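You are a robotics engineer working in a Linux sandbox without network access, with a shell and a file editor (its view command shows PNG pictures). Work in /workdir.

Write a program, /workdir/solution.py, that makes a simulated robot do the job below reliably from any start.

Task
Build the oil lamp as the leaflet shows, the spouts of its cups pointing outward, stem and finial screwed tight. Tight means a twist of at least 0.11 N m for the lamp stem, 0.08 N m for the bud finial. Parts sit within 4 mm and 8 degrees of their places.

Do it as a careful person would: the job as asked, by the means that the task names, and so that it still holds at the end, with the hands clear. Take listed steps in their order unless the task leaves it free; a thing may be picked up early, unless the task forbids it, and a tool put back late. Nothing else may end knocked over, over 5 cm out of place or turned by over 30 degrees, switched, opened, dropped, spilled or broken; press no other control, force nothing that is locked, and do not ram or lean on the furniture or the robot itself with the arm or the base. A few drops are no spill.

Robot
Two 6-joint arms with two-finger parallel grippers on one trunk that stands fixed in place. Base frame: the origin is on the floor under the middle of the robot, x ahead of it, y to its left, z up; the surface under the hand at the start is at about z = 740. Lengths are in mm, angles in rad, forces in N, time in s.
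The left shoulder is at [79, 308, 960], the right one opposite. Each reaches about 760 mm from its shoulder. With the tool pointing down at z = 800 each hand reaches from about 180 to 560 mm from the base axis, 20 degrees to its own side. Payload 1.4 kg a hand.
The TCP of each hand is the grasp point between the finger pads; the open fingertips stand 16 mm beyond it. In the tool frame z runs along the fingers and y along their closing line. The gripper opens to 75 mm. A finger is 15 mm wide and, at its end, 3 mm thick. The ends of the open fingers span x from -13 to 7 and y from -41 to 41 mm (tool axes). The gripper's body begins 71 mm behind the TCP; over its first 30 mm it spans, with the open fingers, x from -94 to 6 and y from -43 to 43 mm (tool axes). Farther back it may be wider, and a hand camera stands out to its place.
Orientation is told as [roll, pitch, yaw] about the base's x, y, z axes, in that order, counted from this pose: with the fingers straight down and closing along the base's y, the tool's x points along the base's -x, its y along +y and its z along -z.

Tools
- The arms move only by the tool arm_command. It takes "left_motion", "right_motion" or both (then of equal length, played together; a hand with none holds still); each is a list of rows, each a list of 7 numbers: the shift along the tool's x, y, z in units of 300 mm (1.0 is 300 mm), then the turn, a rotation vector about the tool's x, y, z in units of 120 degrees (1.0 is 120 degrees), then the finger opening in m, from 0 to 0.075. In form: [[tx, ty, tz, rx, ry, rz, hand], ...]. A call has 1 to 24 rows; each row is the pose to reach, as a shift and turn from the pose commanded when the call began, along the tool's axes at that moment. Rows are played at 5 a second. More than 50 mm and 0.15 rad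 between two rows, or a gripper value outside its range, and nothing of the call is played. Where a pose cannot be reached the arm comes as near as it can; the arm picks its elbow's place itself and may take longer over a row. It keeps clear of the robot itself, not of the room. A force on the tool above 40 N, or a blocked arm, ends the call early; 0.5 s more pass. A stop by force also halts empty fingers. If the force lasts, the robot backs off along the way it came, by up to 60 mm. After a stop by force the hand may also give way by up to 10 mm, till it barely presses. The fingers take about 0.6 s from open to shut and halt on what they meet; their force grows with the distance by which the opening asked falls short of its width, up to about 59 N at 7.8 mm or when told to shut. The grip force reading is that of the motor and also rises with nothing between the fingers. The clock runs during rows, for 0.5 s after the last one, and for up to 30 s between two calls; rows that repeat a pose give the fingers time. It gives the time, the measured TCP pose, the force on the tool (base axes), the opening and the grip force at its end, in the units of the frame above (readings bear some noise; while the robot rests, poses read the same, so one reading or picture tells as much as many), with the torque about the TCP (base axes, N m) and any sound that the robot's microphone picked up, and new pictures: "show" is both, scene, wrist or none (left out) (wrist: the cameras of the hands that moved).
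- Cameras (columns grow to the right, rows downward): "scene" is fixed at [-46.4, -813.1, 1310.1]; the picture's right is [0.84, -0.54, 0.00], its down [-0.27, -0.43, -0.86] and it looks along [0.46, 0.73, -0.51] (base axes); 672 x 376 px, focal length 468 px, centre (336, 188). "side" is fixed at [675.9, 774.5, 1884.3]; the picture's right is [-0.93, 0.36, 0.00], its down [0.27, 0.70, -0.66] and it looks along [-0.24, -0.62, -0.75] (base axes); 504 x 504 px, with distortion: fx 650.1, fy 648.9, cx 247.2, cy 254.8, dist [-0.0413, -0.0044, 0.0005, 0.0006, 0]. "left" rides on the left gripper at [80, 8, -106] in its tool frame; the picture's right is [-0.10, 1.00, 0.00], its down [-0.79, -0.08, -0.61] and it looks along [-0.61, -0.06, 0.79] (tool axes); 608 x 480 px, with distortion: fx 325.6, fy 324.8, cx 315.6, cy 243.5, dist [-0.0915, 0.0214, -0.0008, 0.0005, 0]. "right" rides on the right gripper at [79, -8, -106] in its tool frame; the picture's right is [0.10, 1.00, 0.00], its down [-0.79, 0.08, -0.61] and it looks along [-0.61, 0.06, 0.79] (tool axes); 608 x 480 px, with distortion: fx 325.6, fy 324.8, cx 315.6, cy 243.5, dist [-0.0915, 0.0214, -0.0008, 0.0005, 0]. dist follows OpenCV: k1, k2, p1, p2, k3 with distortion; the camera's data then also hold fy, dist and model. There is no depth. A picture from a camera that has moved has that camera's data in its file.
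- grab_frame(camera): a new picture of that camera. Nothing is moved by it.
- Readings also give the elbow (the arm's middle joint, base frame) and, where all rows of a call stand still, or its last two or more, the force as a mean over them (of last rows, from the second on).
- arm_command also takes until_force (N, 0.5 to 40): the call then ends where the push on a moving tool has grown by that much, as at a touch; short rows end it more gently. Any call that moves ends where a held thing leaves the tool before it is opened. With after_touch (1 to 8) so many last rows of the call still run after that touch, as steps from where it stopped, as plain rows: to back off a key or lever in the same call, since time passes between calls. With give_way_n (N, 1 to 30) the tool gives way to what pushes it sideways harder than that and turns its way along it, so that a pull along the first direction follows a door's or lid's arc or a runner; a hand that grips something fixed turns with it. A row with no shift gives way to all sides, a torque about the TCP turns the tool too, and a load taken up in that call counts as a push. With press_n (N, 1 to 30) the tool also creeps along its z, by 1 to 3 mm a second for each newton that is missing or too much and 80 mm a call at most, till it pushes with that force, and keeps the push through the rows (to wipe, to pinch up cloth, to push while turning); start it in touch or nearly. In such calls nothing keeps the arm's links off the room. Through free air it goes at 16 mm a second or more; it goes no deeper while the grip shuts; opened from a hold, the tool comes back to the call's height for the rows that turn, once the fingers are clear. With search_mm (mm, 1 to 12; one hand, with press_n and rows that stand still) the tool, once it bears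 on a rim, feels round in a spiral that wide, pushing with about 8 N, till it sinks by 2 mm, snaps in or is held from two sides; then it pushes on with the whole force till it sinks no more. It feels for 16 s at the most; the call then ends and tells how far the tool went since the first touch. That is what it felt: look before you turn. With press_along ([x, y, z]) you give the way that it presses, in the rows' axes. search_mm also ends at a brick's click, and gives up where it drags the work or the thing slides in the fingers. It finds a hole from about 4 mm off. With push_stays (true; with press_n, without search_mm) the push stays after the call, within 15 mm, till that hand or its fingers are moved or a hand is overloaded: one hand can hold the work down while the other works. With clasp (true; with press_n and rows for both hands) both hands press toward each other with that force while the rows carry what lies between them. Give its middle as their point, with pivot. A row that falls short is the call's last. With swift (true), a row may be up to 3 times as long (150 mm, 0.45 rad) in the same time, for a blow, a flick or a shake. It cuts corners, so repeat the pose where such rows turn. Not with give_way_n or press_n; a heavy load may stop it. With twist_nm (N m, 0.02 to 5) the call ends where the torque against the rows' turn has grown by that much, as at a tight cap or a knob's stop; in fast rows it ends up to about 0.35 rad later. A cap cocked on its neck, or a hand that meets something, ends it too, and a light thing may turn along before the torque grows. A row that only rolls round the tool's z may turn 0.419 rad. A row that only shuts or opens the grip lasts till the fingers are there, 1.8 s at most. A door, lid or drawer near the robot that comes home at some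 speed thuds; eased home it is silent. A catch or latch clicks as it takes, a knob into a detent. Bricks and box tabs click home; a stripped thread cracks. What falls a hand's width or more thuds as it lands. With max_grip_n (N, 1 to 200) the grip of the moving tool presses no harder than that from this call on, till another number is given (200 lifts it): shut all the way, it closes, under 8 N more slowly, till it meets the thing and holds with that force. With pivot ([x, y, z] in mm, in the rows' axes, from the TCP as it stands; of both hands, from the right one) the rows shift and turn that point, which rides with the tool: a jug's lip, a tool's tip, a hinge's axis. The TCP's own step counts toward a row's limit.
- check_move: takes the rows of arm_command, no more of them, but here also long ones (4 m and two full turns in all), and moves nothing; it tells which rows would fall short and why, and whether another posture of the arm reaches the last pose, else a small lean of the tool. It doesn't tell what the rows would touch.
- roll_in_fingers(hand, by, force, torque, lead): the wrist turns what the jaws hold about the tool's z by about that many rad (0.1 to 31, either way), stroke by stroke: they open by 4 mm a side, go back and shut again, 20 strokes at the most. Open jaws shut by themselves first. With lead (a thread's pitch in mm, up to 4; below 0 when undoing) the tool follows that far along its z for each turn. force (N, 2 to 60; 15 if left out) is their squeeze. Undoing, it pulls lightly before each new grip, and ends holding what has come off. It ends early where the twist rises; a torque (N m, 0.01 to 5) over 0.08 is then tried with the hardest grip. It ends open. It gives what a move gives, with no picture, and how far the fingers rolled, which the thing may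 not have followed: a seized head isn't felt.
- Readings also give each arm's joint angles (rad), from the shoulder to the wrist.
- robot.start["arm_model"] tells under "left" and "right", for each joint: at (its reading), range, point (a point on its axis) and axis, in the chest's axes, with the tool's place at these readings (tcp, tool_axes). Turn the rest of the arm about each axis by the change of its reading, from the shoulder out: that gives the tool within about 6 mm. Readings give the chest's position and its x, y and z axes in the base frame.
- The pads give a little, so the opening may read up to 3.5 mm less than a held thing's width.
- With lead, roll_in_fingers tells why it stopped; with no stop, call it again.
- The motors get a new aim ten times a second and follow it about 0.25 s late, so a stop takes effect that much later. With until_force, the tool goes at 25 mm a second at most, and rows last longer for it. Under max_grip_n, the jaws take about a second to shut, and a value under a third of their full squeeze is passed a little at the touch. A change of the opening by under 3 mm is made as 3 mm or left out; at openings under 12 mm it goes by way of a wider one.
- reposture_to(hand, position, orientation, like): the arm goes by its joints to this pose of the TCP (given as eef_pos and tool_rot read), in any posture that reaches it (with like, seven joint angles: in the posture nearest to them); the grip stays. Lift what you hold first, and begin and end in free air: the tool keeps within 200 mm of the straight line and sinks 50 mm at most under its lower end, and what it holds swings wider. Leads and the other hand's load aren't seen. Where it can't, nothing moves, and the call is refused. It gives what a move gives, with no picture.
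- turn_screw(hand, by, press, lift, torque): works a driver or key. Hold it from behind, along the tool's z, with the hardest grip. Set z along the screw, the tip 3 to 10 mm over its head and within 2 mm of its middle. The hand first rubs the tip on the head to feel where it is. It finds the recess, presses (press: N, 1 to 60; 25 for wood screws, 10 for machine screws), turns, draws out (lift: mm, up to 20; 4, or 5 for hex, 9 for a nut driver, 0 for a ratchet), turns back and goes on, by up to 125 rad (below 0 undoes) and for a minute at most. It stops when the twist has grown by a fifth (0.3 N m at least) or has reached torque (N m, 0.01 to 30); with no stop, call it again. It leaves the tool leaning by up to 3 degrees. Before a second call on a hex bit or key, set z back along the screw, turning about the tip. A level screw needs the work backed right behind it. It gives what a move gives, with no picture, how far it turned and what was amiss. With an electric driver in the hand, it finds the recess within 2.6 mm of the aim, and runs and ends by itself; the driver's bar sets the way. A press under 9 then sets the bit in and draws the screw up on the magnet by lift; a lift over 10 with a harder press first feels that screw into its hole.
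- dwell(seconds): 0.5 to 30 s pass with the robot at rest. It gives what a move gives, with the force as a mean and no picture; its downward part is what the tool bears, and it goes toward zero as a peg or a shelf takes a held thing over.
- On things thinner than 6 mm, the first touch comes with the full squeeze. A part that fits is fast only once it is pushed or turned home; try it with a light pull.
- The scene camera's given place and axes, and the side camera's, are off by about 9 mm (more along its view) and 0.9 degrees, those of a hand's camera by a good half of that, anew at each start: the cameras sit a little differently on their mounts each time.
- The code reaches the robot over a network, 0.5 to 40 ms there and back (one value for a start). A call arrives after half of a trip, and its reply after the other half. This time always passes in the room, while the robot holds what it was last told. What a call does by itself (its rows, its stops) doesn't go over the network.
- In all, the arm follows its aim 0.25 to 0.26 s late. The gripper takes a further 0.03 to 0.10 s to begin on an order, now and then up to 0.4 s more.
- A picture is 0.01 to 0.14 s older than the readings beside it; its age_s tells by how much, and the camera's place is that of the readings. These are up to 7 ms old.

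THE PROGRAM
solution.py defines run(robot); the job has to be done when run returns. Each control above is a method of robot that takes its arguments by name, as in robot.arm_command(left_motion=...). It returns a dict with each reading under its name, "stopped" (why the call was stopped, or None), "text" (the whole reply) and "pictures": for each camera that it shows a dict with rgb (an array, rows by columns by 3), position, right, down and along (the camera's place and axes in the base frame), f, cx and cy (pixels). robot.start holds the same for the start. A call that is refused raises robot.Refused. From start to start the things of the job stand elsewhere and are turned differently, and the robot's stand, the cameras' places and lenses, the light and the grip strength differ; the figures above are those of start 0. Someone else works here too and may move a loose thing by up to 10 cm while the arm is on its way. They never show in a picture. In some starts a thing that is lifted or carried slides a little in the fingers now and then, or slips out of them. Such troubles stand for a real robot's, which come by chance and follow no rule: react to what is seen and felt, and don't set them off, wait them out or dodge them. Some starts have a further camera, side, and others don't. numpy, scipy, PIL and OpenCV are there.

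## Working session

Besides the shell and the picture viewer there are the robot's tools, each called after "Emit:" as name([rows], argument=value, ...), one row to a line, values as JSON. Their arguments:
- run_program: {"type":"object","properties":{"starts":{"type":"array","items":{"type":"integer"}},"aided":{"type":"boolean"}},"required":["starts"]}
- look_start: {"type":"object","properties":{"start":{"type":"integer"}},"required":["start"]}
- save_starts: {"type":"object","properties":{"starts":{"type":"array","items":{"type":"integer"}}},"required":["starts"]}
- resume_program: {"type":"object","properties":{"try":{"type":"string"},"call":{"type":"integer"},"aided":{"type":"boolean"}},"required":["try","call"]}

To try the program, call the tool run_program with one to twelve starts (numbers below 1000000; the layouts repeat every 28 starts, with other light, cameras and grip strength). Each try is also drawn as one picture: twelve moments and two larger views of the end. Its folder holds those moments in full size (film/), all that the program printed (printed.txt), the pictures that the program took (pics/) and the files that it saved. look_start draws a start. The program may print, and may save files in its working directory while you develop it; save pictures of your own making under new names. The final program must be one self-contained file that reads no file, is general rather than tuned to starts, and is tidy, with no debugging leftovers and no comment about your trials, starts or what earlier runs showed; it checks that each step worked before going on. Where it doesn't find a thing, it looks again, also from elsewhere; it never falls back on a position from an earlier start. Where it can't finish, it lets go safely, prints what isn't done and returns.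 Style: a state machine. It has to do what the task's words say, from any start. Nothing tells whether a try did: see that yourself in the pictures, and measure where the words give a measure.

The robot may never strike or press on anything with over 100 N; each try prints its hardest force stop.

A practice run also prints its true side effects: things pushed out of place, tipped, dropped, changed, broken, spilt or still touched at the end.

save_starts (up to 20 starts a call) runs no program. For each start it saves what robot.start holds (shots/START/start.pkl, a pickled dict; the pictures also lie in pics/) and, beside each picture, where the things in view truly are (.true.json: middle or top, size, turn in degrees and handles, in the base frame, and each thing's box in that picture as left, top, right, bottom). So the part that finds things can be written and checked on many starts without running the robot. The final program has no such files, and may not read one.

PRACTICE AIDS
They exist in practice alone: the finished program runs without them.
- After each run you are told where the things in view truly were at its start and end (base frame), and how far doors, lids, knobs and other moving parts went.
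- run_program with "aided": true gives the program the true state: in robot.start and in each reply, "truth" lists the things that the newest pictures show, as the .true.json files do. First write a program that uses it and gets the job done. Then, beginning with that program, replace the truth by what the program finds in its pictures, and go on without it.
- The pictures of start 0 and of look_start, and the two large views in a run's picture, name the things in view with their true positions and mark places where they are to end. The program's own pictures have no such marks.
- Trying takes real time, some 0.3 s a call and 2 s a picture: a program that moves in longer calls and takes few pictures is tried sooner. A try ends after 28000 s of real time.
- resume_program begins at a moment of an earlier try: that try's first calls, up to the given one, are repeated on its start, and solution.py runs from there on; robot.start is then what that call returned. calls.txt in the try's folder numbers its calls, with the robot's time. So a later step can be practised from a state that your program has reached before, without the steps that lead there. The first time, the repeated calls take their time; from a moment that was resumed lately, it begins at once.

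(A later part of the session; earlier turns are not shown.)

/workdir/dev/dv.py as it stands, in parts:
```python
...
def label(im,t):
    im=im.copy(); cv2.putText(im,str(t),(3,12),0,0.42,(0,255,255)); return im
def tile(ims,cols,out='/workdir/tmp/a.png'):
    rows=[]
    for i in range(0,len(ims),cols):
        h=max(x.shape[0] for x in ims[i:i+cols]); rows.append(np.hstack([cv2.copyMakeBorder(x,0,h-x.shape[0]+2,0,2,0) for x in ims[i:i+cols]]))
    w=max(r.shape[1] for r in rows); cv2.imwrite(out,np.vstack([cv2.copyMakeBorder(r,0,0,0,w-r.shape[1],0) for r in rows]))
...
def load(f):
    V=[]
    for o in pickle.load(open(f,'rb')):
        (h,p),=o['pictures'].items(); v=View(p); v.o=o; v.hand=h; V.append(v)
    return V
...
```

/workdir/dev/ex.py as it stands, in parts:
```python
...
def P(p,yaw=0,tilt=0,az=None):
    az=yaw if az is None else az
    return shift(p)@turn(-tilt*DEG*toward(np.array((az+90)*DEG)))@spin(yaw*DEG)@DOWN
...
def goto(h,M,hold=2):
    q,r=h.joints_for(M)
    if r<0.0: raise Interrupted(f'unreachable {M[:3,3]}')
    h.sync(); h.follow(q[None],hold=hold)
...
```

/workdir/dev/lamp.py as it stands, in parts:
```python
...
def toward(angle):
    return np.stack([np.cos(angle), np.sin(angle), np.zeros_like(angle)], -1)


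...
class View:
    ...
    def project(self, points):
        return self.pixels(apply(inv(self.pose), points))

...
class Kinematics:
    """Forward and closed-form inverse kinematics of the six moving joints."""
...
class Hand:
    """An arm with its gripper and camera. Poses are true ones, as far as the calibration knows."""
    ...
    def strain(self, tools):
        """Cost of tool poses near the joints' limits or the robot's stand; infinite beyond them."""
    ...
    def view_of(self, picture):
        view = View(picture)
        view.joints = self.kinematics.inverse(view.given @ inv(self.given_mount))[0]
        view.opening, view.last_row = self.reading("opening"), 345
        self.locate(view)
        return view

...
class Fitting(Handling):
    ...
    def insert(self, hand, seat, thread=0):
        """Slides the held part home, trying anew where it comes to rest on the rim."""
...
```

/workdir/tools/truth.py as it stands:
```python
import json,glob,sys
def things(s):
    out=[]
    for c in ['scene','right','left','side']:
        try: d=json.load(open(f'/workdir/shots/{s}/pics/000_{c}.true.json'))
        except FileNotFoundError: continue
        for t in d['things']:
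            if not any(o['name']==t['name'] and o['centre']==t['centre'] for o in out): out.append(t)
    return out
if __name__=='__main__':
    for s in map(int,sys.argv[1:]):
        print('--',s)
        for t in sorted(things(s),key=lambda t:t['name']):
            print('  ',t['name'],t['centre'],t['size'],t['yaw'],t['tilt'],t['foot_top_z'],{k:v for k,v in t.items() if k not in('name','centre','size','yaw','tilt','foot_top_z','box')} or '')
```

```bash
cd /workdir && cut -c1-330 runs/029_start27/out.txt; tail -5 runs/029_start27/calls.txt | cut -c1-200
```

```text
1798123482.6639297
1s fetch arm [399.66 254.7  778.6 ] left [1, 0] True 0.36 0.32
1s refind#0 arm 0.57 233 [-0.99 1.39 0.37][-0.14 -0.31 0.08]
1s refind#1 arm 0.53 256 [-1.05 -1.71 -0.9 ][ 0.04 -0.04 -0.24]
1s at grasp [ 0.04 -0.35 -0.62][-0.03 -0.08 -0.09] [-0.7, -0.1, 1.1]
1s grip 7.40
1s held#2 0.51 0.52 143 [-1.07 0.03 0.46][ 0.4  0.64 -0.25]
costs [np.float64(0.9802666129887565), np.float64(inf), np.float64(0.8954092123895775), np.float64(0.08267348593762833)]
1s held#3 0.59 0.58 133 [-0.7 -0.19 0.35][-0.44 3.17 0.23]
2s sight#4 0.62 0.63 [-0.99 -0.79 19.81][ 0.28 0.78 -0.35] [0.3, 0.1, 0.2]
2s   miss [ 2.21 -1.75] 0.35 3.50
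2s sight#5 0.60 0.59 [-0.1 -0.37 19.73][ 0.01 0.58 -0.27] [-0.4, 0.6, -0.7]
2s   miss [ 1.58 -0.89] 0.27 3.58
2s sight#6 0.61 0.57 [ 2.22 1.04 19.64][ 0.49 0.08 -0.33] [0.5, -0.6, -0.7]
2s   miss [-0.68  1.25] 0.33 3.17
2s sight#7 0.61 0.57 [ 0.51 0.5 19.68][ 0.44 0.5 -0.31] [-2.0, 1.2, -1.2]
2s   miss [ 0.54 -0.43] 0.31 3.53
2s sight#8 0.61 0.57 [ 1.38 1.  19.63][ 0.55 0.3 -0.32] [-0.6, 0.5, -0.4]
2s   miss [-0.3   0.25] 0.32 3.47
2s sight#9 0.60 0.60 [ 0.71 -0.33 -1.2 ][-0.13 0.12 0.1 ] [0.3, -1.7, 4.7]
turn -33.08810365018744 105.08884636962269
   TRUE [('oil lamp base', [375.0, 50.0, 805.0], -90.0, 0)]
[371.39  53.03  93.47] [0.11, 0.15, -0.26] [0.5, 0.4, 0.1]
   TRUE [('oil lamp base', [377.0, 56.0, 805.0], 4.0, 0), ('lamp arm', [429.0, 83.0, 823.0], 29.0, 0), ('lamp arm', [373.0, 115.0, 821.0], 94.0, 2)]
3s left#10 0.59 0.56 [ 0.44 0.05 -0.38][0.04 1.76 0.24]
   TRUE [('oil lamp base', [377.0, 56.0, 805.0], 4.0, 0), ('lamp arm', [431.0, 79.0, 821.0], 22.0, 2), ('lamp arm', [373.0, 115.0, 821.0], 94.0, 2)]
3s fetch arm [400.42 338.69 778.6 ] left [1, 0] True 0.38 0.34
3s refind#11 arm 0.57 232 [-1.97 0.41 0.27][-0.32 -0.21 0.05]
3s refind#12 arm 0.53 255 [-0.68 -1.49 -0.87][ 0.09 0.02 -0.17]
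3s at grasp [-0.96 -0.67 -0.66][-0.12 -0.16 -0.22] [-0.3, -0.1, 2.2]
3s grip 7.40
3s held#13 0.51 0.53 152 [-0.99 0.14 0.67][-0.  0.53 -0.21]
costs [np.float64(inf), np.float64(0.5455831291351484), np.float64(0.010894041185930113)]
3s held#14 0.57 0.57 152 [-0.19 -0.02 0.32][ 0.12 -0.15 0.07]
3s sight#15 0.57 0.52 [-0.43 1.53 23.45][-0.03 -0.04 -0.06] [-0.6, 0.2, -1.0]
3s   miss [ 0.96 -2.53] 0.06 7.35
4s sight#16 0.57 0.54 [-0.28 1.38 23.48][-0.18 -0.06 -0.02] [0.7, -1.3, -0.1]
4s   miss [ 0.98 -2.6 ] 0.02 7.18
4s sight#17 0.58 0.56 [ 1.45 0.  23.25][-0.63 -0.48 -0.06] [0.4, 0.0, 0.4]
4s   miss [1.01 0.11] 0.06 7.01
4s sight#18 0.56 0.57 [ 1.34 0.64 23.28][-0.25 -0.42 -0.05] [0.7, -1.1, 0.1]
4s   miss [ 0.58 -0.58] 0.05 7.02
4s sight#19 0.56 0.57 [ 2.83 0.93 23.11][-0.27 -0.72 -0.06] [0.2, 0.1, -0.7]
4s   miss [-0.88  0.62] 0.06 6.78
4s sight#20 0.57 0.56 [ 0.95 0.6 23.27][-0.37 -0.33 -0.09] [-1.0, 1.7, -0.1]
4s   miss [ 0.98 -0.81] 0.09 7.27
4s sight#21 0.57 0.57 [ 2.32 0.88 23.2 ][-0.25 -0.62 -0.03] [-0.9, 0.2, 0.2]
4s   miss [-0.3   0.07] 0.03 7.14
4s sight#22 0.55 0.57 [ 0.42 0.33 -0.8 ][-0.41 0.02 0.3 ] [0.6, -0.4, 4.6]
turn -12.300764806860965 84.30075319245617
   TRUE [('oil lamp base', [377.0, 56.0, 805.0], 4.0, 0)]
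[371.85  57.79 165.76] [0.13, 0.17, -0.29] [0.9, 0.1, -1.1]
   TRUE [('oil lamp base', [377.0, 61.0, 805.0], 76.0, 0), ('lamp arm', [429.0, 87.0, 823.0], 29.0, 0), ('lamp arm', [372.0, 120.0, 821.0], 94.0, 2), ('lamp arm', [319.0, 75.0, 821.0], 166.0, 2)]
5s left#23 0.59 0.50 [ 0.32 0.08 -0.35][-0.03 1.51 0.39]
   TRUE [('oil lamp base', [377.0, 61.0, 805.0], 76.0, 0), ('lamp arm', [431.0, 83.0, 821.0], 23.0, 2), ('lamp arm', [372.0, 120.0, 821.0], 94.0, 2), ('lamp arm', [319.0, 75.0, 821.0], 166.0, 2)]
5s fetch arm [400.04 296.69 778.6 ] left [1, 0] True 0.40 0.36
5s refind#24 arm 0.55 232 [-1.97 0.48 0.27][-0.33 -0.35 0.06]
5s refind#25 arm 0.53 258 [-0.41 -1.41 -0.4 ][-0.11 0.34 -0.22]
5s at grasp [-0.56 0.65 -0.25][-0.01 -0.09 0.04] [0.2, 0.5, 2.3]
5s grip 7.40
5s held#26 0.55 0.56 142 [-0.82 -0.05 0.94][ 0.47 0.08 -0.13]
costs [np.float64(0.5494817293912667), np.float64(0.011659031602346387)]
169 193.1 s arm_command
170 194.2 s arm_command
171 195.9 s arm_command
172 195.9 s grab_frame
173 198.6 s arm_command
```

```bash
cd /workdir && ls runs/029_start27 runs/029_start27/film; python - <<'E'
import sys,glob; sys.path.insert(0,'/workdir/dev')
from ex import *
st=pickle.load(open('/workdir/shots/27/start.pkl','rb')); K=Kinematics(st['arm_model']['left'],np.array(st['chest position']))
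im=cv2.imread('runs/029_start27/film.png'); print(im.shape)
cv2.imwrite('tmp/a.png',im[im.shape[0]*55//100:])
E
```

```text
runs/029_start27:
calls.txt
film
film.png
moves.pkl
notes.pkl
out.txt
pics
printed.txt
solution.py

runs/029_start27/film:
00_108s.png
01_114s.png
02_124s.png
03_131s.png
04_141s.png
05_150s.png
06_150s.png
07_162s.png
08_170s.png
09_182s.png
10_192s.png
11_199s.png
(1000, 1280, 3)
```

View /workdir/tmp/a.png

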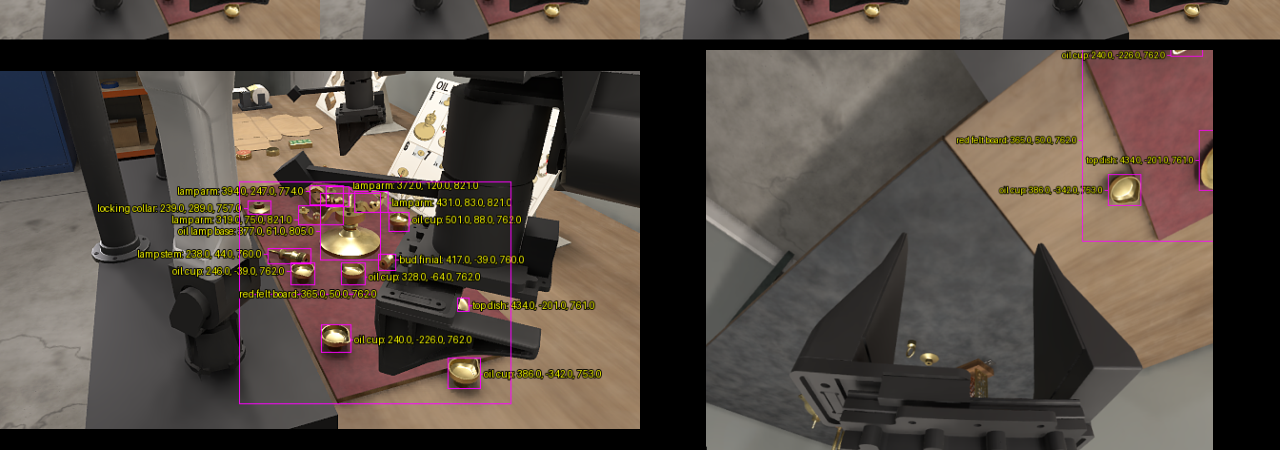

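```bash
cd /workdir
cat > solution.py <<'E'
import sys,traceback; sys.path.insert(0,'/workdir/dev')
from ex import *
def run(robot):
    sys.stdout=open('out.txt','w',buffering=1)
    H=[Hand(robot,'left'),Hand(robot,'right')]; D=[]
    def at(h,r,az,z,tilt=0,yaw=0):
        s=np.sign(h.shoulder[1]); M=P(h.shoulder+r*toward(np.array(s*az*DEG))+z*Z,s*(az+yaw),tilt,s*az)
        print(h.name,r,az,z,h.strain(M)); goto(h,M,1)
    for h in H[::-1]: at(h,250,59,1000,0,-4)
    for h in H:
        for a in ((230,15,980),(230,-30,980),(260,-60,980),(380,-50,960),(380,-20,960),(380,10,960),(300,-10,880),(330,-50,890)):
            at(h,*a); o=robot.grab_frame(camera=h.name); p=o['pictures'][h.name]
            D.append(dict(hand=h.name,pic={**p,'rgb':cv2.imencode('.png',p['rgb'])[1]},truth=o.get('truth')))
        at(h,260,-30,1000); at(h,250,59,1000,0,-4)
    pickle.dump(({k:v for k,v in robot.start.items()},D),open('survey.pkl','wb'))
E
```

```text
(no output)
```

Emit:
run_program(starts=[0,5,7,12,18,19], aided=true)

```text
start 0: the program ran to its end; ended at 44 s after 40 calls; force stops 0; side effects: none; picture: runs/030_start0/film.png
truly, at the start (base frame, mm): lamp arm middle [404.0, 234.0, 780.0], turned 0.0 degrees; oil cup middle [233.0, -79.0, 762.0], turned -35.0 degrees; lamp arm middle [404.0, 192.0, 780.0], turned 0.0 degrees; oil cup middle [538.0, -293.0, 754.0], turned 128.0 degrees; lamp arm middle [404.0, 150.0, 780.0], turned 0.0 degrees; oil cup middle [286.0, -332.0, 762.0], turned -45.0 degrees; lamp arm middle [404.0, 108.0, 780.0], turned 0.0 degrees; oil cup middle [263.0, -208.0, 762.0], turned 173.0 degrees; lamp arm middle [404.0, 66.0, 780.0], turned 0.0 degrees; oil cup middle [391.0, -331.0, 762.0], turned 112.0 degrees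; locking collar middle [301.0, 123.0, 757.0], turned 175.0 degrees; top dish middle [453.0, -438.0, 761.0], turned -117.0 degrees; lamp stem middle [521.0, -118.0, 758.0], turned -89.0 degrees; bud finial middle [349.0, -474.0, 758.0], turned -115.0 degrees; oil lamp base middle [375.0, -100.0, 805.0], turned -90.0 degrees; red pill case middle [280.0, 525.0, 749.0], turned 90.0 degrees
truly, at the end (base frame, mm): lamp arm middle [404.0, 234.0, 780.0], turned 0.0 degrees; oil cup middle [233.0, -79.0, 762.0], turned -35.0 degrees; lamp arm middle [404.0, 192.0, 780.0], turned 0.0 degrees; oil cup middle [538.0, -293.0, 754.0], turned 128.0 degrees; lamp arm middle [404.0, 150.0, 780.0], turned 0.0 degrees; oil cup middle [286.0, -332.0, 762.0], turned -45.0 degrees; lamp arm middle [404.0, 108.0, 780.0], turned 0.0 degrees; oil cup middle [263.0, -208.0, 762.0], turned 173.0 degrees; lamp arm middle [404.0, 66.0, 780.0], turned 0.0 degrees; oil cup middle [391.0, -331.0, 762.0], turned 112.0 degrees; locking collar middle [301.0, 123.0, 757.0], turned 175.0 degrees; top dish middle [453.0, -438.0, 761.0], turned -117.0 degrees; lamp stem middle [521.0, -118.0, 758.0], turned -89.0 degrees; bud finial middle [349.0, -474.0, 758.0], turned -115.0 degrees; red pill case middle [280.0, 525.0, 749.0], turned 90.0 degrees; brown mailer right front ear middle [246.0, 675.0, 741.0], turned to -0.0 degrees (shut 90.0, open 0.0)
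truly, parts that move: brown mailer right inner wall turns from 90 (shut) to 0 (open) degrees: 0 at the start, 0 to 0 on the way, 0 at the end; brown mailer right front ear turns from 90 (shut) to 0 (open) degrees: -0 at the start, -0 to -0 on the way, -0 at the end

start 5: the program ran to its end; ended at 45 s after 40 calls; force stops 0; side effects: none; picture: runs/030_start5/film.png
truly, at the start (base frame, mm): lamp arm middle [554.0, 234.0, 780.0], turned 0.0 degrees; oil cup middle [468.0, -495.0, 753.0], turned 175.0 degrees; lamp arm middle [554.0, 192.0, 780.0], turned 0.0 degrees; oil cup middle [658.0, -259.0, 762.0], turned 45.0 degrees; lamp arm middle [554.0, 150.0, 780.0], turned 0.0 degrees; oil cup middle [542.0, -437.0, 762.0], turned -168.0 degrees; lamp arm middle [554.0, 108.0, 780.0], turned 0.0 degrees; oil cup middle [559.0, -208.0, 762.0], turned 131.0 degrees; lamp arm middle [554.0, 66.0, 780.0], turned 0.0 degrees; oil cup middle [557.0, -295.0, 762.0], turned 124.0 degrees; locking collar middle [435.0, 197.0, 757.0], turned 163.0 degrees; top dish middle [661.0, -88.0, 761.0], turned -168.0 degrees; lamp stem middle [464.0, -236.0, 760.0], turned 47.0 degrees; bud finial middle [386.0, -483.0, 753.0], turned -29.0 degrees; red pill case middle [430.0, 525.0, 749.0], turned 90.0 degrees; brass paperweight middle [520.0, 525.0, 748.0], turned 100.0 degrees
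truly, at the end (base frame, mm): lamp arm middle [554.0, 234.0, 780.0], turned 0.0 degrees; oil cup middle [468.0, -495.0, 753.0], turned 175.0 degrees; lamp arm middle [554.0, 192.0, 780.0], turned 0.0 degrees; oil cup middle [658.0, -259.0, 762.0], turned 45.0 degrees; lamp arm middle [554.0, 150.0, 780.0], turned 0.0 degrees; oil cup middle [542.0, -437.0, 762.0], turned -168.0 degrees; lamp arm middle [554.0, 108.0, 780.0], turned 0.0 degrees; oil cup middle [559.0, -208.0, 762.0], turned 131.0 degrees; lamp arm middle [554.0, 66.0, 780.0], turned 0.0 degrees; oil cup middle [557.0, -295.0, 762.0], turned 124.0 degrees; locking collar middle [435.0, 197.0, 757.0], turned 163.0 degrees; top dish middle [661.0, -88.0, 761.0], turned -168.0 degrees; lamp stem middle [464.0, -236.0, 760.0], turned 47.0 degrees; bud finial middle [386.0, -483.0, 753.0], turned -29.0 degrees; red pill case middle [430.0, 525.0, 749.0], turned 90.0 degrees; brown mailer right front ear middle [396.0, 675.0, 741.0], turned to -0.0 degrees (shut 90.0, open 0.0)
truly, parts that move: brown mailer right front ear turns from 90 (shut) to 0 (open) degrees: -0 at the start, -0 to -0 on the way, -0 at the end

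start 7: the program ran to its end; ended at 46 s after 40 calls; force stops 0; side effects: none; picture: runs/030_start7/film.png
truly, at the start (base frame, mm): lamp arm middle [454.0, 334.0, 780.0], turned 0.0 degrees; oil cup middle [424.0, -111.0, 762.0], turned -179.0 degrees; lamp arm middle [454.0, 292.0, 780.0], turned 0.0 degrees; oil cup middle [306.0, 3.0, 762.0], turned 115.0 degrees; lamp arm middle [454.0, 250.0, 780.0], turned 0.0 degrees; oil cup middle [320.0, -194.0, 762.0], turned 16.0 degrees; lamp arm middle [454.0, 208.0, 780.0], turned 0.0 degrees; oil cup middle [595.0, -176.0, 757.0], turned -98.0 degrees; lamp arm middle [454.0, 166.0, 780.0], turned 0.0 degrees; oil cup middle [384.0, -315.0, 762.0], turned -172.0 degrees; locking collar middle [593.0, 129.0, 753.0], turned -69.0 degrees; top dish middle [552.0, -333.0, 761.0], turned 17.0 degrees; lamp stem middle [303.0, 242.0, 760.0], turned 103.0 degrees; bud finial middle [522.0, 115.0, 760.0], turned -98.0 degrees; oil lamp base middle [425.0, 0.0, 805.0], turned -90.0 degrees; red felt board middle [415.0, 0.0, 762.0], turned -90.0 degrees
truly, at the end (base frame, mm): lamp arm middle [454.0, 334.0, 780.0], turned 0.0 degrees; oil cup middle [424.0, -111.0, 762.0], turned -179.0 degrees; lamp arm middle [454.0, 292.0, 780.0], turned 0.0 degrees; oil cup middle [306.0, 3.0, 762.0], turned 115.0 degrees; lamp arm middle [454.0, 250.0, 780.0], turned 0.0 degrees; oil cup middle [320.0, -194.0, 762.0], turned 16.0 degrees; lamp arm middle [454.0, 208.0, 780.0], turned 0.0 degrees; oil cup middle [595.0, -176.0, 757.0], turned -98.0 degrees; lamp arm middle [454.0, 166.0, 780.0], turned 0.0 degrees; oil cup middle [384.0, -315.0, 762.0], turned -172.0 degrees; locking collar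 middle [593.0, 129.0, 753.0], turned -69.0 degrees; top dish middle [552.0, -333.0, 761.0], turned 17.0 degrees; lamp stem middle [303.0, 242.0, 760.0], turned 103.0 degrees; bud finial middle [522.0, 115.0, 760.0], turned -98.0 degrees; red pill case middle [330.0, 625.0, 749.0], turned 90.0 degrees; brass paperweight middle [420.0, 625.0, 748.0], turned 100.0 degrees

start 12: the program ran to its end; ended at 46 s after 40 calls; force stops 0; side effects: none; picture: runs/030_start12/film.png
truly, at the start (base frame, mm): lamp arm middle [454.0, 334.0, 780.0], turned 0.0 degrees; oil cup middle [518.0, -365.0, 762.0], turned -85.0 degrees; lamp arm middle [454.0, 292.0, 780.0], turned 0.0 degrees; oil cup middle [374.0, -387.0, 753.0], turned -116.0 degrees; lamp arm middle [454.0, 250.0, 780.0], turned 0.0 degrees; oil cup middle [570.0, -130.0, 762.0], turned -37.0 degrees; lamp arm middle [454.0, 208.0, 780.0], turned 0.0 degrees; oil cup middle [543.0, -52.0, 762.0], turned 18.0 degrees; lamp arm middle [454.0, 166.0, 780.0], turned 0.0 degrees; oil cup middle [331.0, -183.0, 762.0], turned 39.0 degrees; locking collar middle [313.0, 102.0, 757.0], turned 151.0 degrees; top dish middle [598.0, -278.0, 755.0], turned 4.0 degrees; lamp stem middle [588.0, 89.0, 756.0], turned -49.0 degrees; bud finial middle [307.0, 20.0, 760.0], turned -81.0 degrees; oil lamp base middle [425.0, 0.0, 805.0], turned -90.0 degrees; red felt board middle [415.0, 0.0, 762.0], turned -90.0 degrees
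truly, at the end (base frame, mm): lamp arm middle [454.0, 334.0, 780.0], turned 0.0 degrees; oil cup middle [518.0, -365.0, 762.0], turned -85.0 degrees; lamp arm middle [454.0, 292.0, 780.0], turned 0.0 degrees; oil cup middle [374.0, -387.0, 753.0], turned -116.0 degrees; lamp arm middle [454.0, 250.0, 780.0], turned 0.0 degrees; oil cup middle [570.0, -130.0, 762.0], turned -37.0 degrees; lamp arm middle [454.0, 208.0, 780.0], turned 0.0 degrees; oil cup middle [543.0, -52.0, 762.0], turned 18.0 degrees; lamp arm middle [454.0, 166.0, 780.0], turned 0.0 degrees; oil cup middle [331.0, -183.0, 762.0], turned 39.0 degrees; locking collar middle [313.0, 102.0, 757.0], turned 151.0 degrees; top dish middle [598.0, -278.0, 755.0], turned 4.0 degrees; lamp stem middle [588.0, 89.0, 756.0], turned -49.0 degrees; bud finial middle [307.0, 20.0, 760.0], turned -81.0 degrees
truly, parts that move: brown mailer right inner wall turns from 90 (shut) to 0 (open) degrees: 0 at the start, 0 to 0 on the way, 0 at the end

start 18: the program ran to its end; ended at 44 s after 40 calls; force stops 0; side effects: none; picture: runs/030_start18/film.png
truly, at the start (base frame, mm): lamp arm middle [454.0, 334.0, 780.0], turned 0.0 degrees; oil cup middle [454.0, -392.0, 753.0], turned 97.0 degrees; lamp arm middle [454.0, 292.0, 780.0], turned 0.0 degrees; oil cup middle [508.0, -244.0, 762.0], turned 46.0 degrees; lamp arm middle [454.0, 250.0, 780.0], turned 0.0 degrees; oil cup middle [376.0, -289.0, 762.0], turned -23.0 degrees; lamp arm middle [454.0, 208.0, 780.0], turned 0.0 degrees; oil cup middle [597.0, -18.0, 753.0], turned -161.0 degrees; lamp arm middle [454.0, 166.0, 780.0], turned 0.0 degrees; oil cup middle [591.0, -299.0, 753.0], turned 167.0 degrees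; locking collar middle [305.0, 163.0, 757.0], turned -127.0 degrees; top dish middle [381.0, -134.0, 761.0], turned -85.0 degrees; lamp stem middle [653.0, 242.0, 752.0], turned 26.0 degrees; bud finial middle [560.0, -189.0, 760.0], turned -51.0 degrees; red pill case middle [330.0, 625.0, 749.0], turned 90.0 degrees; brass paperweight middle [420.0, 625.0, 748.0], turned 100.0 degrees
truly, at the end (base frame, mm): lamp arm middle [454.0, 334.0, 780.0], turned 0.0 degrees; oil cup middle [454.0, -392.0, 753.0], turned 97.0 degrees; lamp arm middle [454.0, 292.0, 780.0], turned 0.0 degrees; oil cup middle [508.0, -244.0, 762.0], turned 46.0 degrees; lamp arm middle [454.0, 250.0, 780.0], turned 0.0 degrees; oil cup middle [376.0, -289.0, 762.0], turned -23.0 degrees; lamp arm middle [454.0, 208.0, 780.0], turned 0.0 degrees; oil cup middle [597.0, -18.0, 753.0], turned -161.0 degrees; lamp arm middle [454.0, 166.0, 780.0], turned 0.0 degrees; oil cup middle [591.0, -299.0, 753.0], turned 167.0 degrees; locking collar middle [305.0, 163.0, 757.0], turned -127.0 degrees; top dish middle [381.0, -134.0, 761.0], turned -85.0 degrees; lamp stem middle [653.0, 242.0, 752.0], turned 26.0 degrees; bud finial middle [560.0, -189.0, 760.0], turned -51.0 degrees; red pill case middle [330.0, 625.0, 749.0], turned 90.0 degrees; brass paperweight middle [420.0, 625.0, 748.0], turned 100.0 degrees

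start 19: the program ran to its end; ended at 43 s after 40 calls; force stops 0; side effects: none; picture: runs/030_start19/film.png
truly, at the start (base frame, mm): lamp arm middle [699.0, -156.0, 780.0], turned -45.0 degrees; oil cup middle [171.0, -662.0, 754.0], turned -59.0 degrees; lamp arm middle [669.0, -185.0, 780.0], turned -45.0 degrees; oil cup middle [487.0, -475.0, 762.0], turned -136.0 degrees; lamp arm middle [639.0, -215.0, 780.0], turned -45.0 degrees; oil cup middle [94.0, -529.0, 762.0], turned -154.0 degrees; lamp arm middle [610.0, -245.0, 780.0], turned -45.0 degrees; oil cup middle [223.0, -408.0, 762.0], turned -139.0 degrees; lamp arm middle [580.0, -274.0, 780.0], turned -45.0 degrees; oil cup middle [277.0, -309.0, 762.0], turned -53.0 degrees; locking collar middle [571.0, -65.0, 757.0], turned 12.0 degrees; top dish middle [287.0, -618.0, 761.0], turned -145.0 degrees; lamp stem middle [555.0, -499.0, 754.0], turned -15.0 degrees; bud finial middle [232.0, -692.0, 758.0], turned -121.0 degrees; oil lamp base middle [442.0, -371.0, 805.0], turned -135.0 degrees; red felt board middle [435.0, -364.0, 762.0], turned -135.0 degrees
truly, at the end (base frame, mm): lamp arm middle [699.0, -156.0, 780.0], turned -45.0 degrees; oil cup middle [171.0, -662.0, 754.0], turned -59.0 degrees; lamp arm middle [669.0, -185.0, 780.0], turned -45.0 degrees; oil cup middle [487.0, -475.0, 762.0], turned -136.0 degrees; lamp arm middle [639.0, -215.0, 780.0], turned -45.0 degrees; oil cup middle [94.0, -529.0, 762.0], turned -154.0 degrees; lamp arm middle [610.0, -245.0, 780.0], turned -45.0 degrees; oil cup middle [223.0, -408.0, 762.0], turned -139.0 degrees; lamp arm middle [580.0, -274.0, 780.0], turned -45.0 degrees; oil cup middle [277.0,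 -309.0, 762.0], turned -53.0 degrees; locking collar middle [571.0, -65.0, 757.0], turned 12.0 degrees; top dish middle [287.0, -618.0, 761.0], turned -145.0 degrees; lamp stem middle [555.0, -499.0, 754.0], turned -15.0 degrees; bud finial middle [232.0, -692.0, 758.0], turned -121.0 degrees; oil lamp base middle [442.0, -371.0, 805.0], turned -135.0 degrees; red felt board middle [435.0, -364.0, 762.0], turned -135.0 degrees
```

```bash
cd /workdir && cat >> dev/ex.py <<'E'
class FakeRobot:
    def __init__(s,start): s.start=start
def survey(s,run='030'):
    st,D=pickle.load(open(f'/workdir/runs/{run}_start{s}/survey.pkl','rb')); R=FakeRobot(st); H={n:Hand(R,n) for n in('left','right')}; V=[]
    for d in D:
        v=H[d['hand']].view_of({**d['pic'],'rgb':cv2.imdecode(d['pic']['rgb'],1)}); v.truth=d['truth']; v.hand=H[d['hand']]; V.append(v)
    return R,H,V
E
python - <<'E'
import sys; sys.path.insert(0,'/workdir/dev')
from ex import *
ims=[]
for s,ii in ((0,(1,4,9,12)),(5,(2,4,9,12)),(7,(1,5,11,14)),(12,(1,4,9,12)),(18,(2,5,12,15)),(19,(8,9,12,14))):
    R,H,V=survey(s)
    ims+=[label(cv2.resize(V[i].rgb[:345,:,::-1],None,fx=.55,fy=.55,interpolation=cv2.INTER_AREA),f'{s}/{i}') for i in ii]
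tile(ims,4)
E
```

```text
(no output)
```

View /workdir/tmp/a.png

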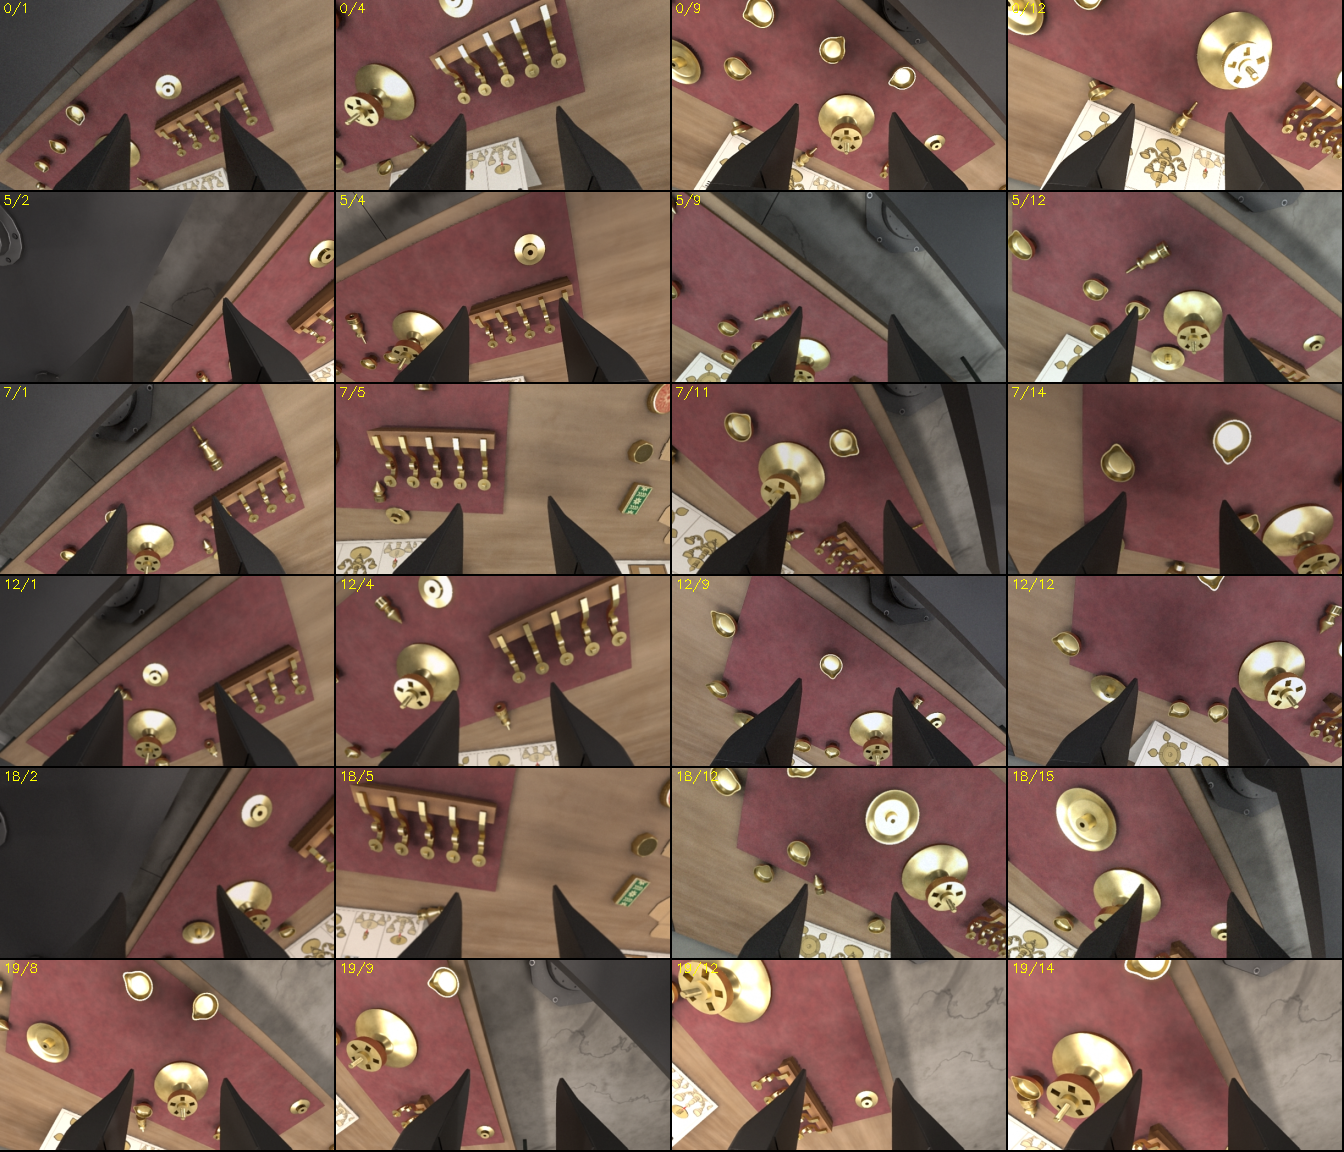

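```bash
cd /workdir && python - <<'E'
import sys; sys.path.insert(0,'/workdir/dev')
from ex import *
R,H,V=survey(0); ims=[]
for i in range(8,16):
    uv=V[i].project(np.array([538,-293,754.])); print(i,uv)
for i in (8,9,12,13):
    u=V[i].project(np.array([538,-293,754.])).astype(int); im=cv2.copyMakeBorder(V[i].rgb[:,:,::-1],100,100,100,100,0)[u[1]+40:u[1]+170,u[0]+30:u[0]+170]
    ims.append(label(cv2.resize(im,None,fx=2.2,fy=2.2,interpolation=cv2.INTER_CUBIC)[::-1,::-1],i))
import truth
print([t for v in V for t in v.truth if 'leaf' in t['name'] or 'easel' in t['name'] or 'stand' in t['name']][:2]); print({t['name'] for v in V for t in v.truth})
im=cv2.imread('shots/0/pics/000_scene.png'); ims.append(cv2.resize(im[60:330,280:660],None,fx=1.6,fy=1.6))
im=cv2.imread('shots/0/pics/000_side.png'); ims.append(im[40:470,:])
tile(ims,4)
E
```

```text
8 [387.69 276.26]
9 [124.19 236.78]
10 [-115.73   45.29]
11 [-143.72  -27.83]
12 [162.38 167.9 ]
13 [392.23 196.58]
14 [223.24 290.35]
15 [-231.98   49.8 ]
[]
{'lamp arm', 'lamp stem', 'red felt board', 'green trinket case', 'top dish', 'brass paperweight', 'locking collar', 'oil cup', 'brown mailer right front ear', 'red pill case', 'bud finial', 'oil lamp base'}
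```

View /workdir/tmp/a.png

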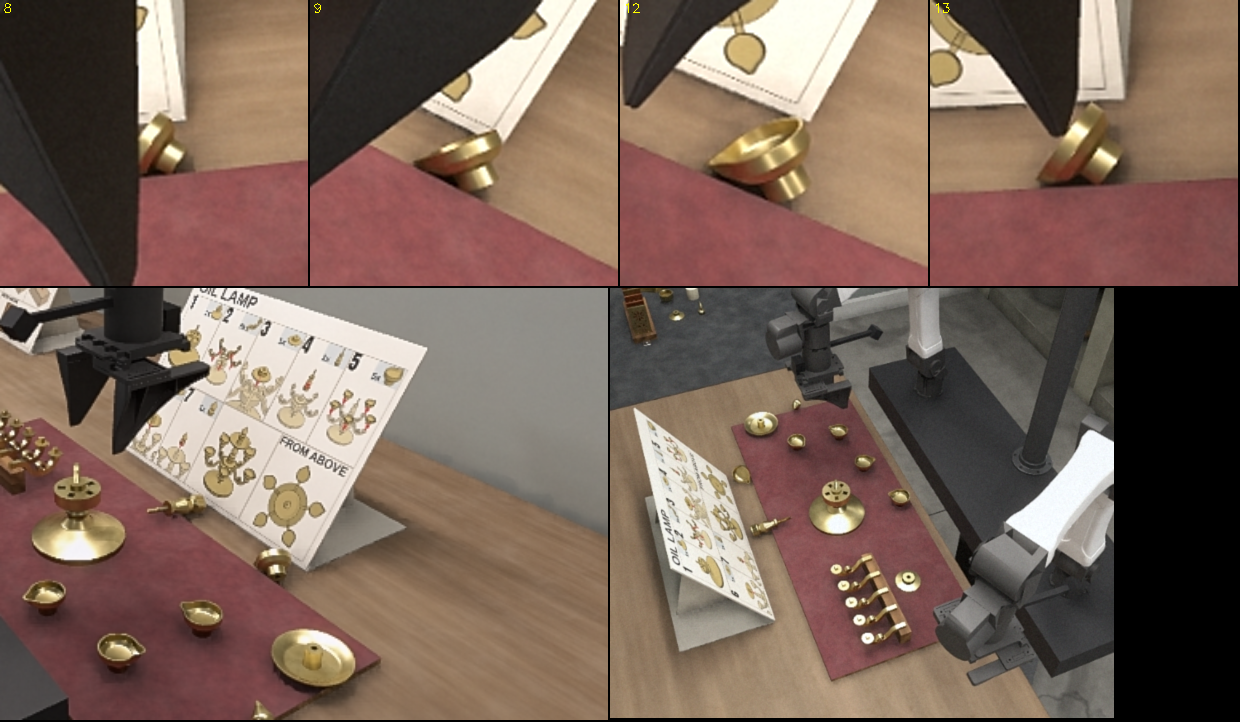

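```bash
cd /workdir && python - <<'E'
import sys; sys.path.insert(0,'/workdir/dev')
from ex import *
ims=[]
for s in (0,5,7,12,18,19):
    R,H,V=survey(s)
    for part in (V[:8],V[8:]):
        px=np.concatenate([cv2.GaussianBlur(v.rgb[:345].astype(np.float32),(0,0),.8).reshape(-1,3) for v in part]); px=px[px.max(1)>70]
        u=np.log((px[:,0]+10)/(px[:,1]+10)); w=np.log((px[:,1]+10)/(px[:,2]+10))
        Hh=np.histogram2d(w,u,bins=(130,130),range=((-.3,1.0),(-.2,1.1)))[0]
        im=cv2.applyColorMap((np.log1p(Hh)*25).clip(0,255).astype(np.uint8)[::-1],cv2.COLORMAP_INFERNO); im=cv2.resize(im,None,fx=2,fy=2,interpolation=0)
        for a in (0,.25,.5,.75):
            im[int((1-a)*200),::4]=255; im[::4,int((a+.2)*200)]=255
        ims.append(label(im,s))
tile(ims,4)
E
```

```text
(no output)
```

View /workdir/tmp/a.png

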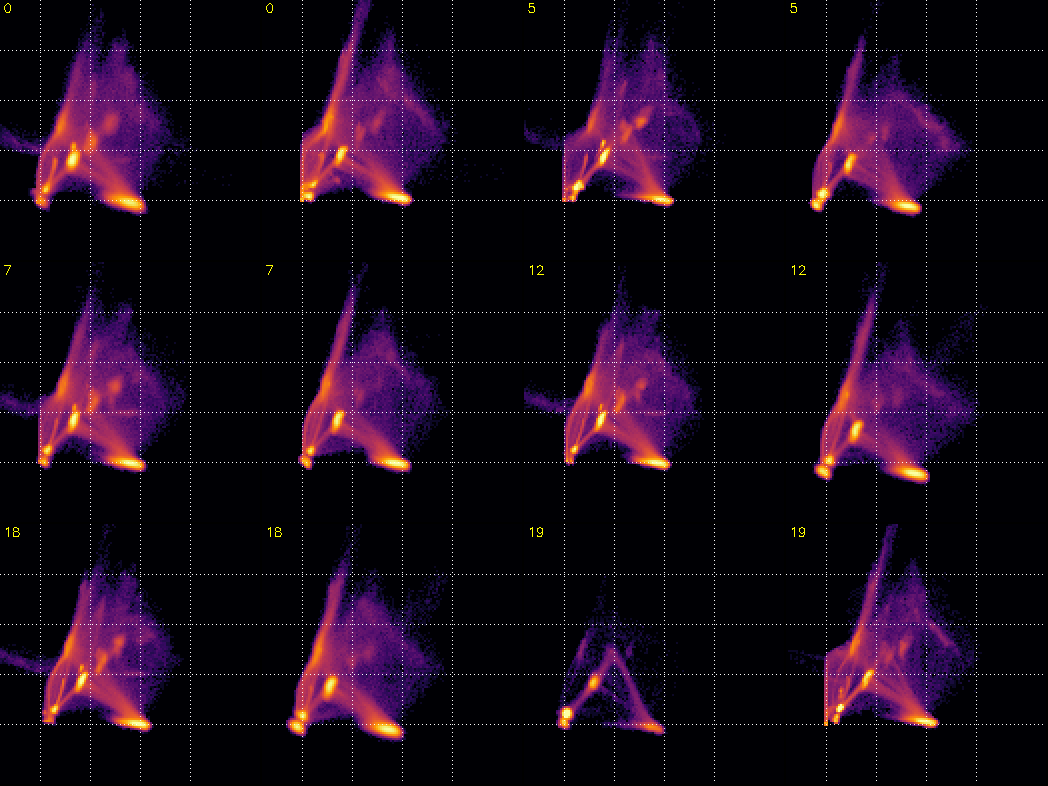

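```bash
cd /workdir && python - <<'E'
import sys; sys.path.insert(0,'/workdir/dev')
from ex import *
from scipy.spatial import ConvexHull
for name in ('ARM','CUP','FINIAL','STEM','DISH','COLLAR'):
    S=globals()[name]; c=S.points[S.faces]; vol=np.einsum('ij,ij->i',c[:,0],np.cross(c[:,1],c[:,2]))/6; com=(vol[:,None]*c.sum(1)/4).sum(0)/vol.sum()
    h=ConvexHull(S.points); out=[]
    for eq,sx in zip(h.equations,h.simplices):
        n=eq[:3]; p=com-(n@com+eq[3])*n; T=S.points[sx]; w=np.linalg.lstsq(np.r_[T.T,[[1,1,1]]],np.r_[p,1],rcond=None)[0]
        if w.min()>-1e-6: out.append((round(float(np.degrees(np.arccos(-n[2]))),0),np.round(-n,2).tolist() if name=='ARM' else None, round(float(-(n@com+eq[3])),1)))
    print(name,com,vol.sum(),sorted(set(map(str,out)))[:14])
E
```

```text
ARM [39.39  0.   -6.28] 10390.700224236058 ['(10.0, [0.18, 0.0, 0.98], 16.9)', '(175.0, [0.08, 0.0, -1.0], 18.0)', '(78.0, [0.04, -0.98, 0.2], 7.4)', '(78.0, [0.04, 0.98, 0.2], 7.4)', '(90.0, [1.0, 0.0, 0.0], 44.1)']
CUP [ 0.43 -0.02 12.32] 10386.408114462405 ['(0.0, None, 12.3)', '(180.0, None, 14.7)', '(56.0, None, 15.4)', '(57.0, None, 15.4)', '(62.0, None, 14.9)', '(62.0, None, 15.0)', '(62.0, None, 15.1)', '(62.0, None, 15.2)', '(62.0, None, 15.3)', '(62.0, None, 15.4)', '(62.0, None, 15.5)', '(62.0, None, 15.6)']
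FINIAL [ 0.   -0.   15.83] 9896.343424965306 ['(0.0, None, 15.8)', '(180.0, None, 27.2)', '(91.0, None, 10.8)']
STEM [ 0.    0.   25.74] 20396.70077534914 ['(0.0, None, 25.7)', '(180.0, None, 64.3)', '(93.0, None, 12.2)']
DISH [0.   0.   6.99] 17874.941764070638 ['(0.0, None, 7.0)', '(180.0, None, 17.0)']
COLLAR [-0.   -0.    5.08] 13706.519541104157 ['(0.0, None, 5.1)', '(180.0, None, 10.9)']
```

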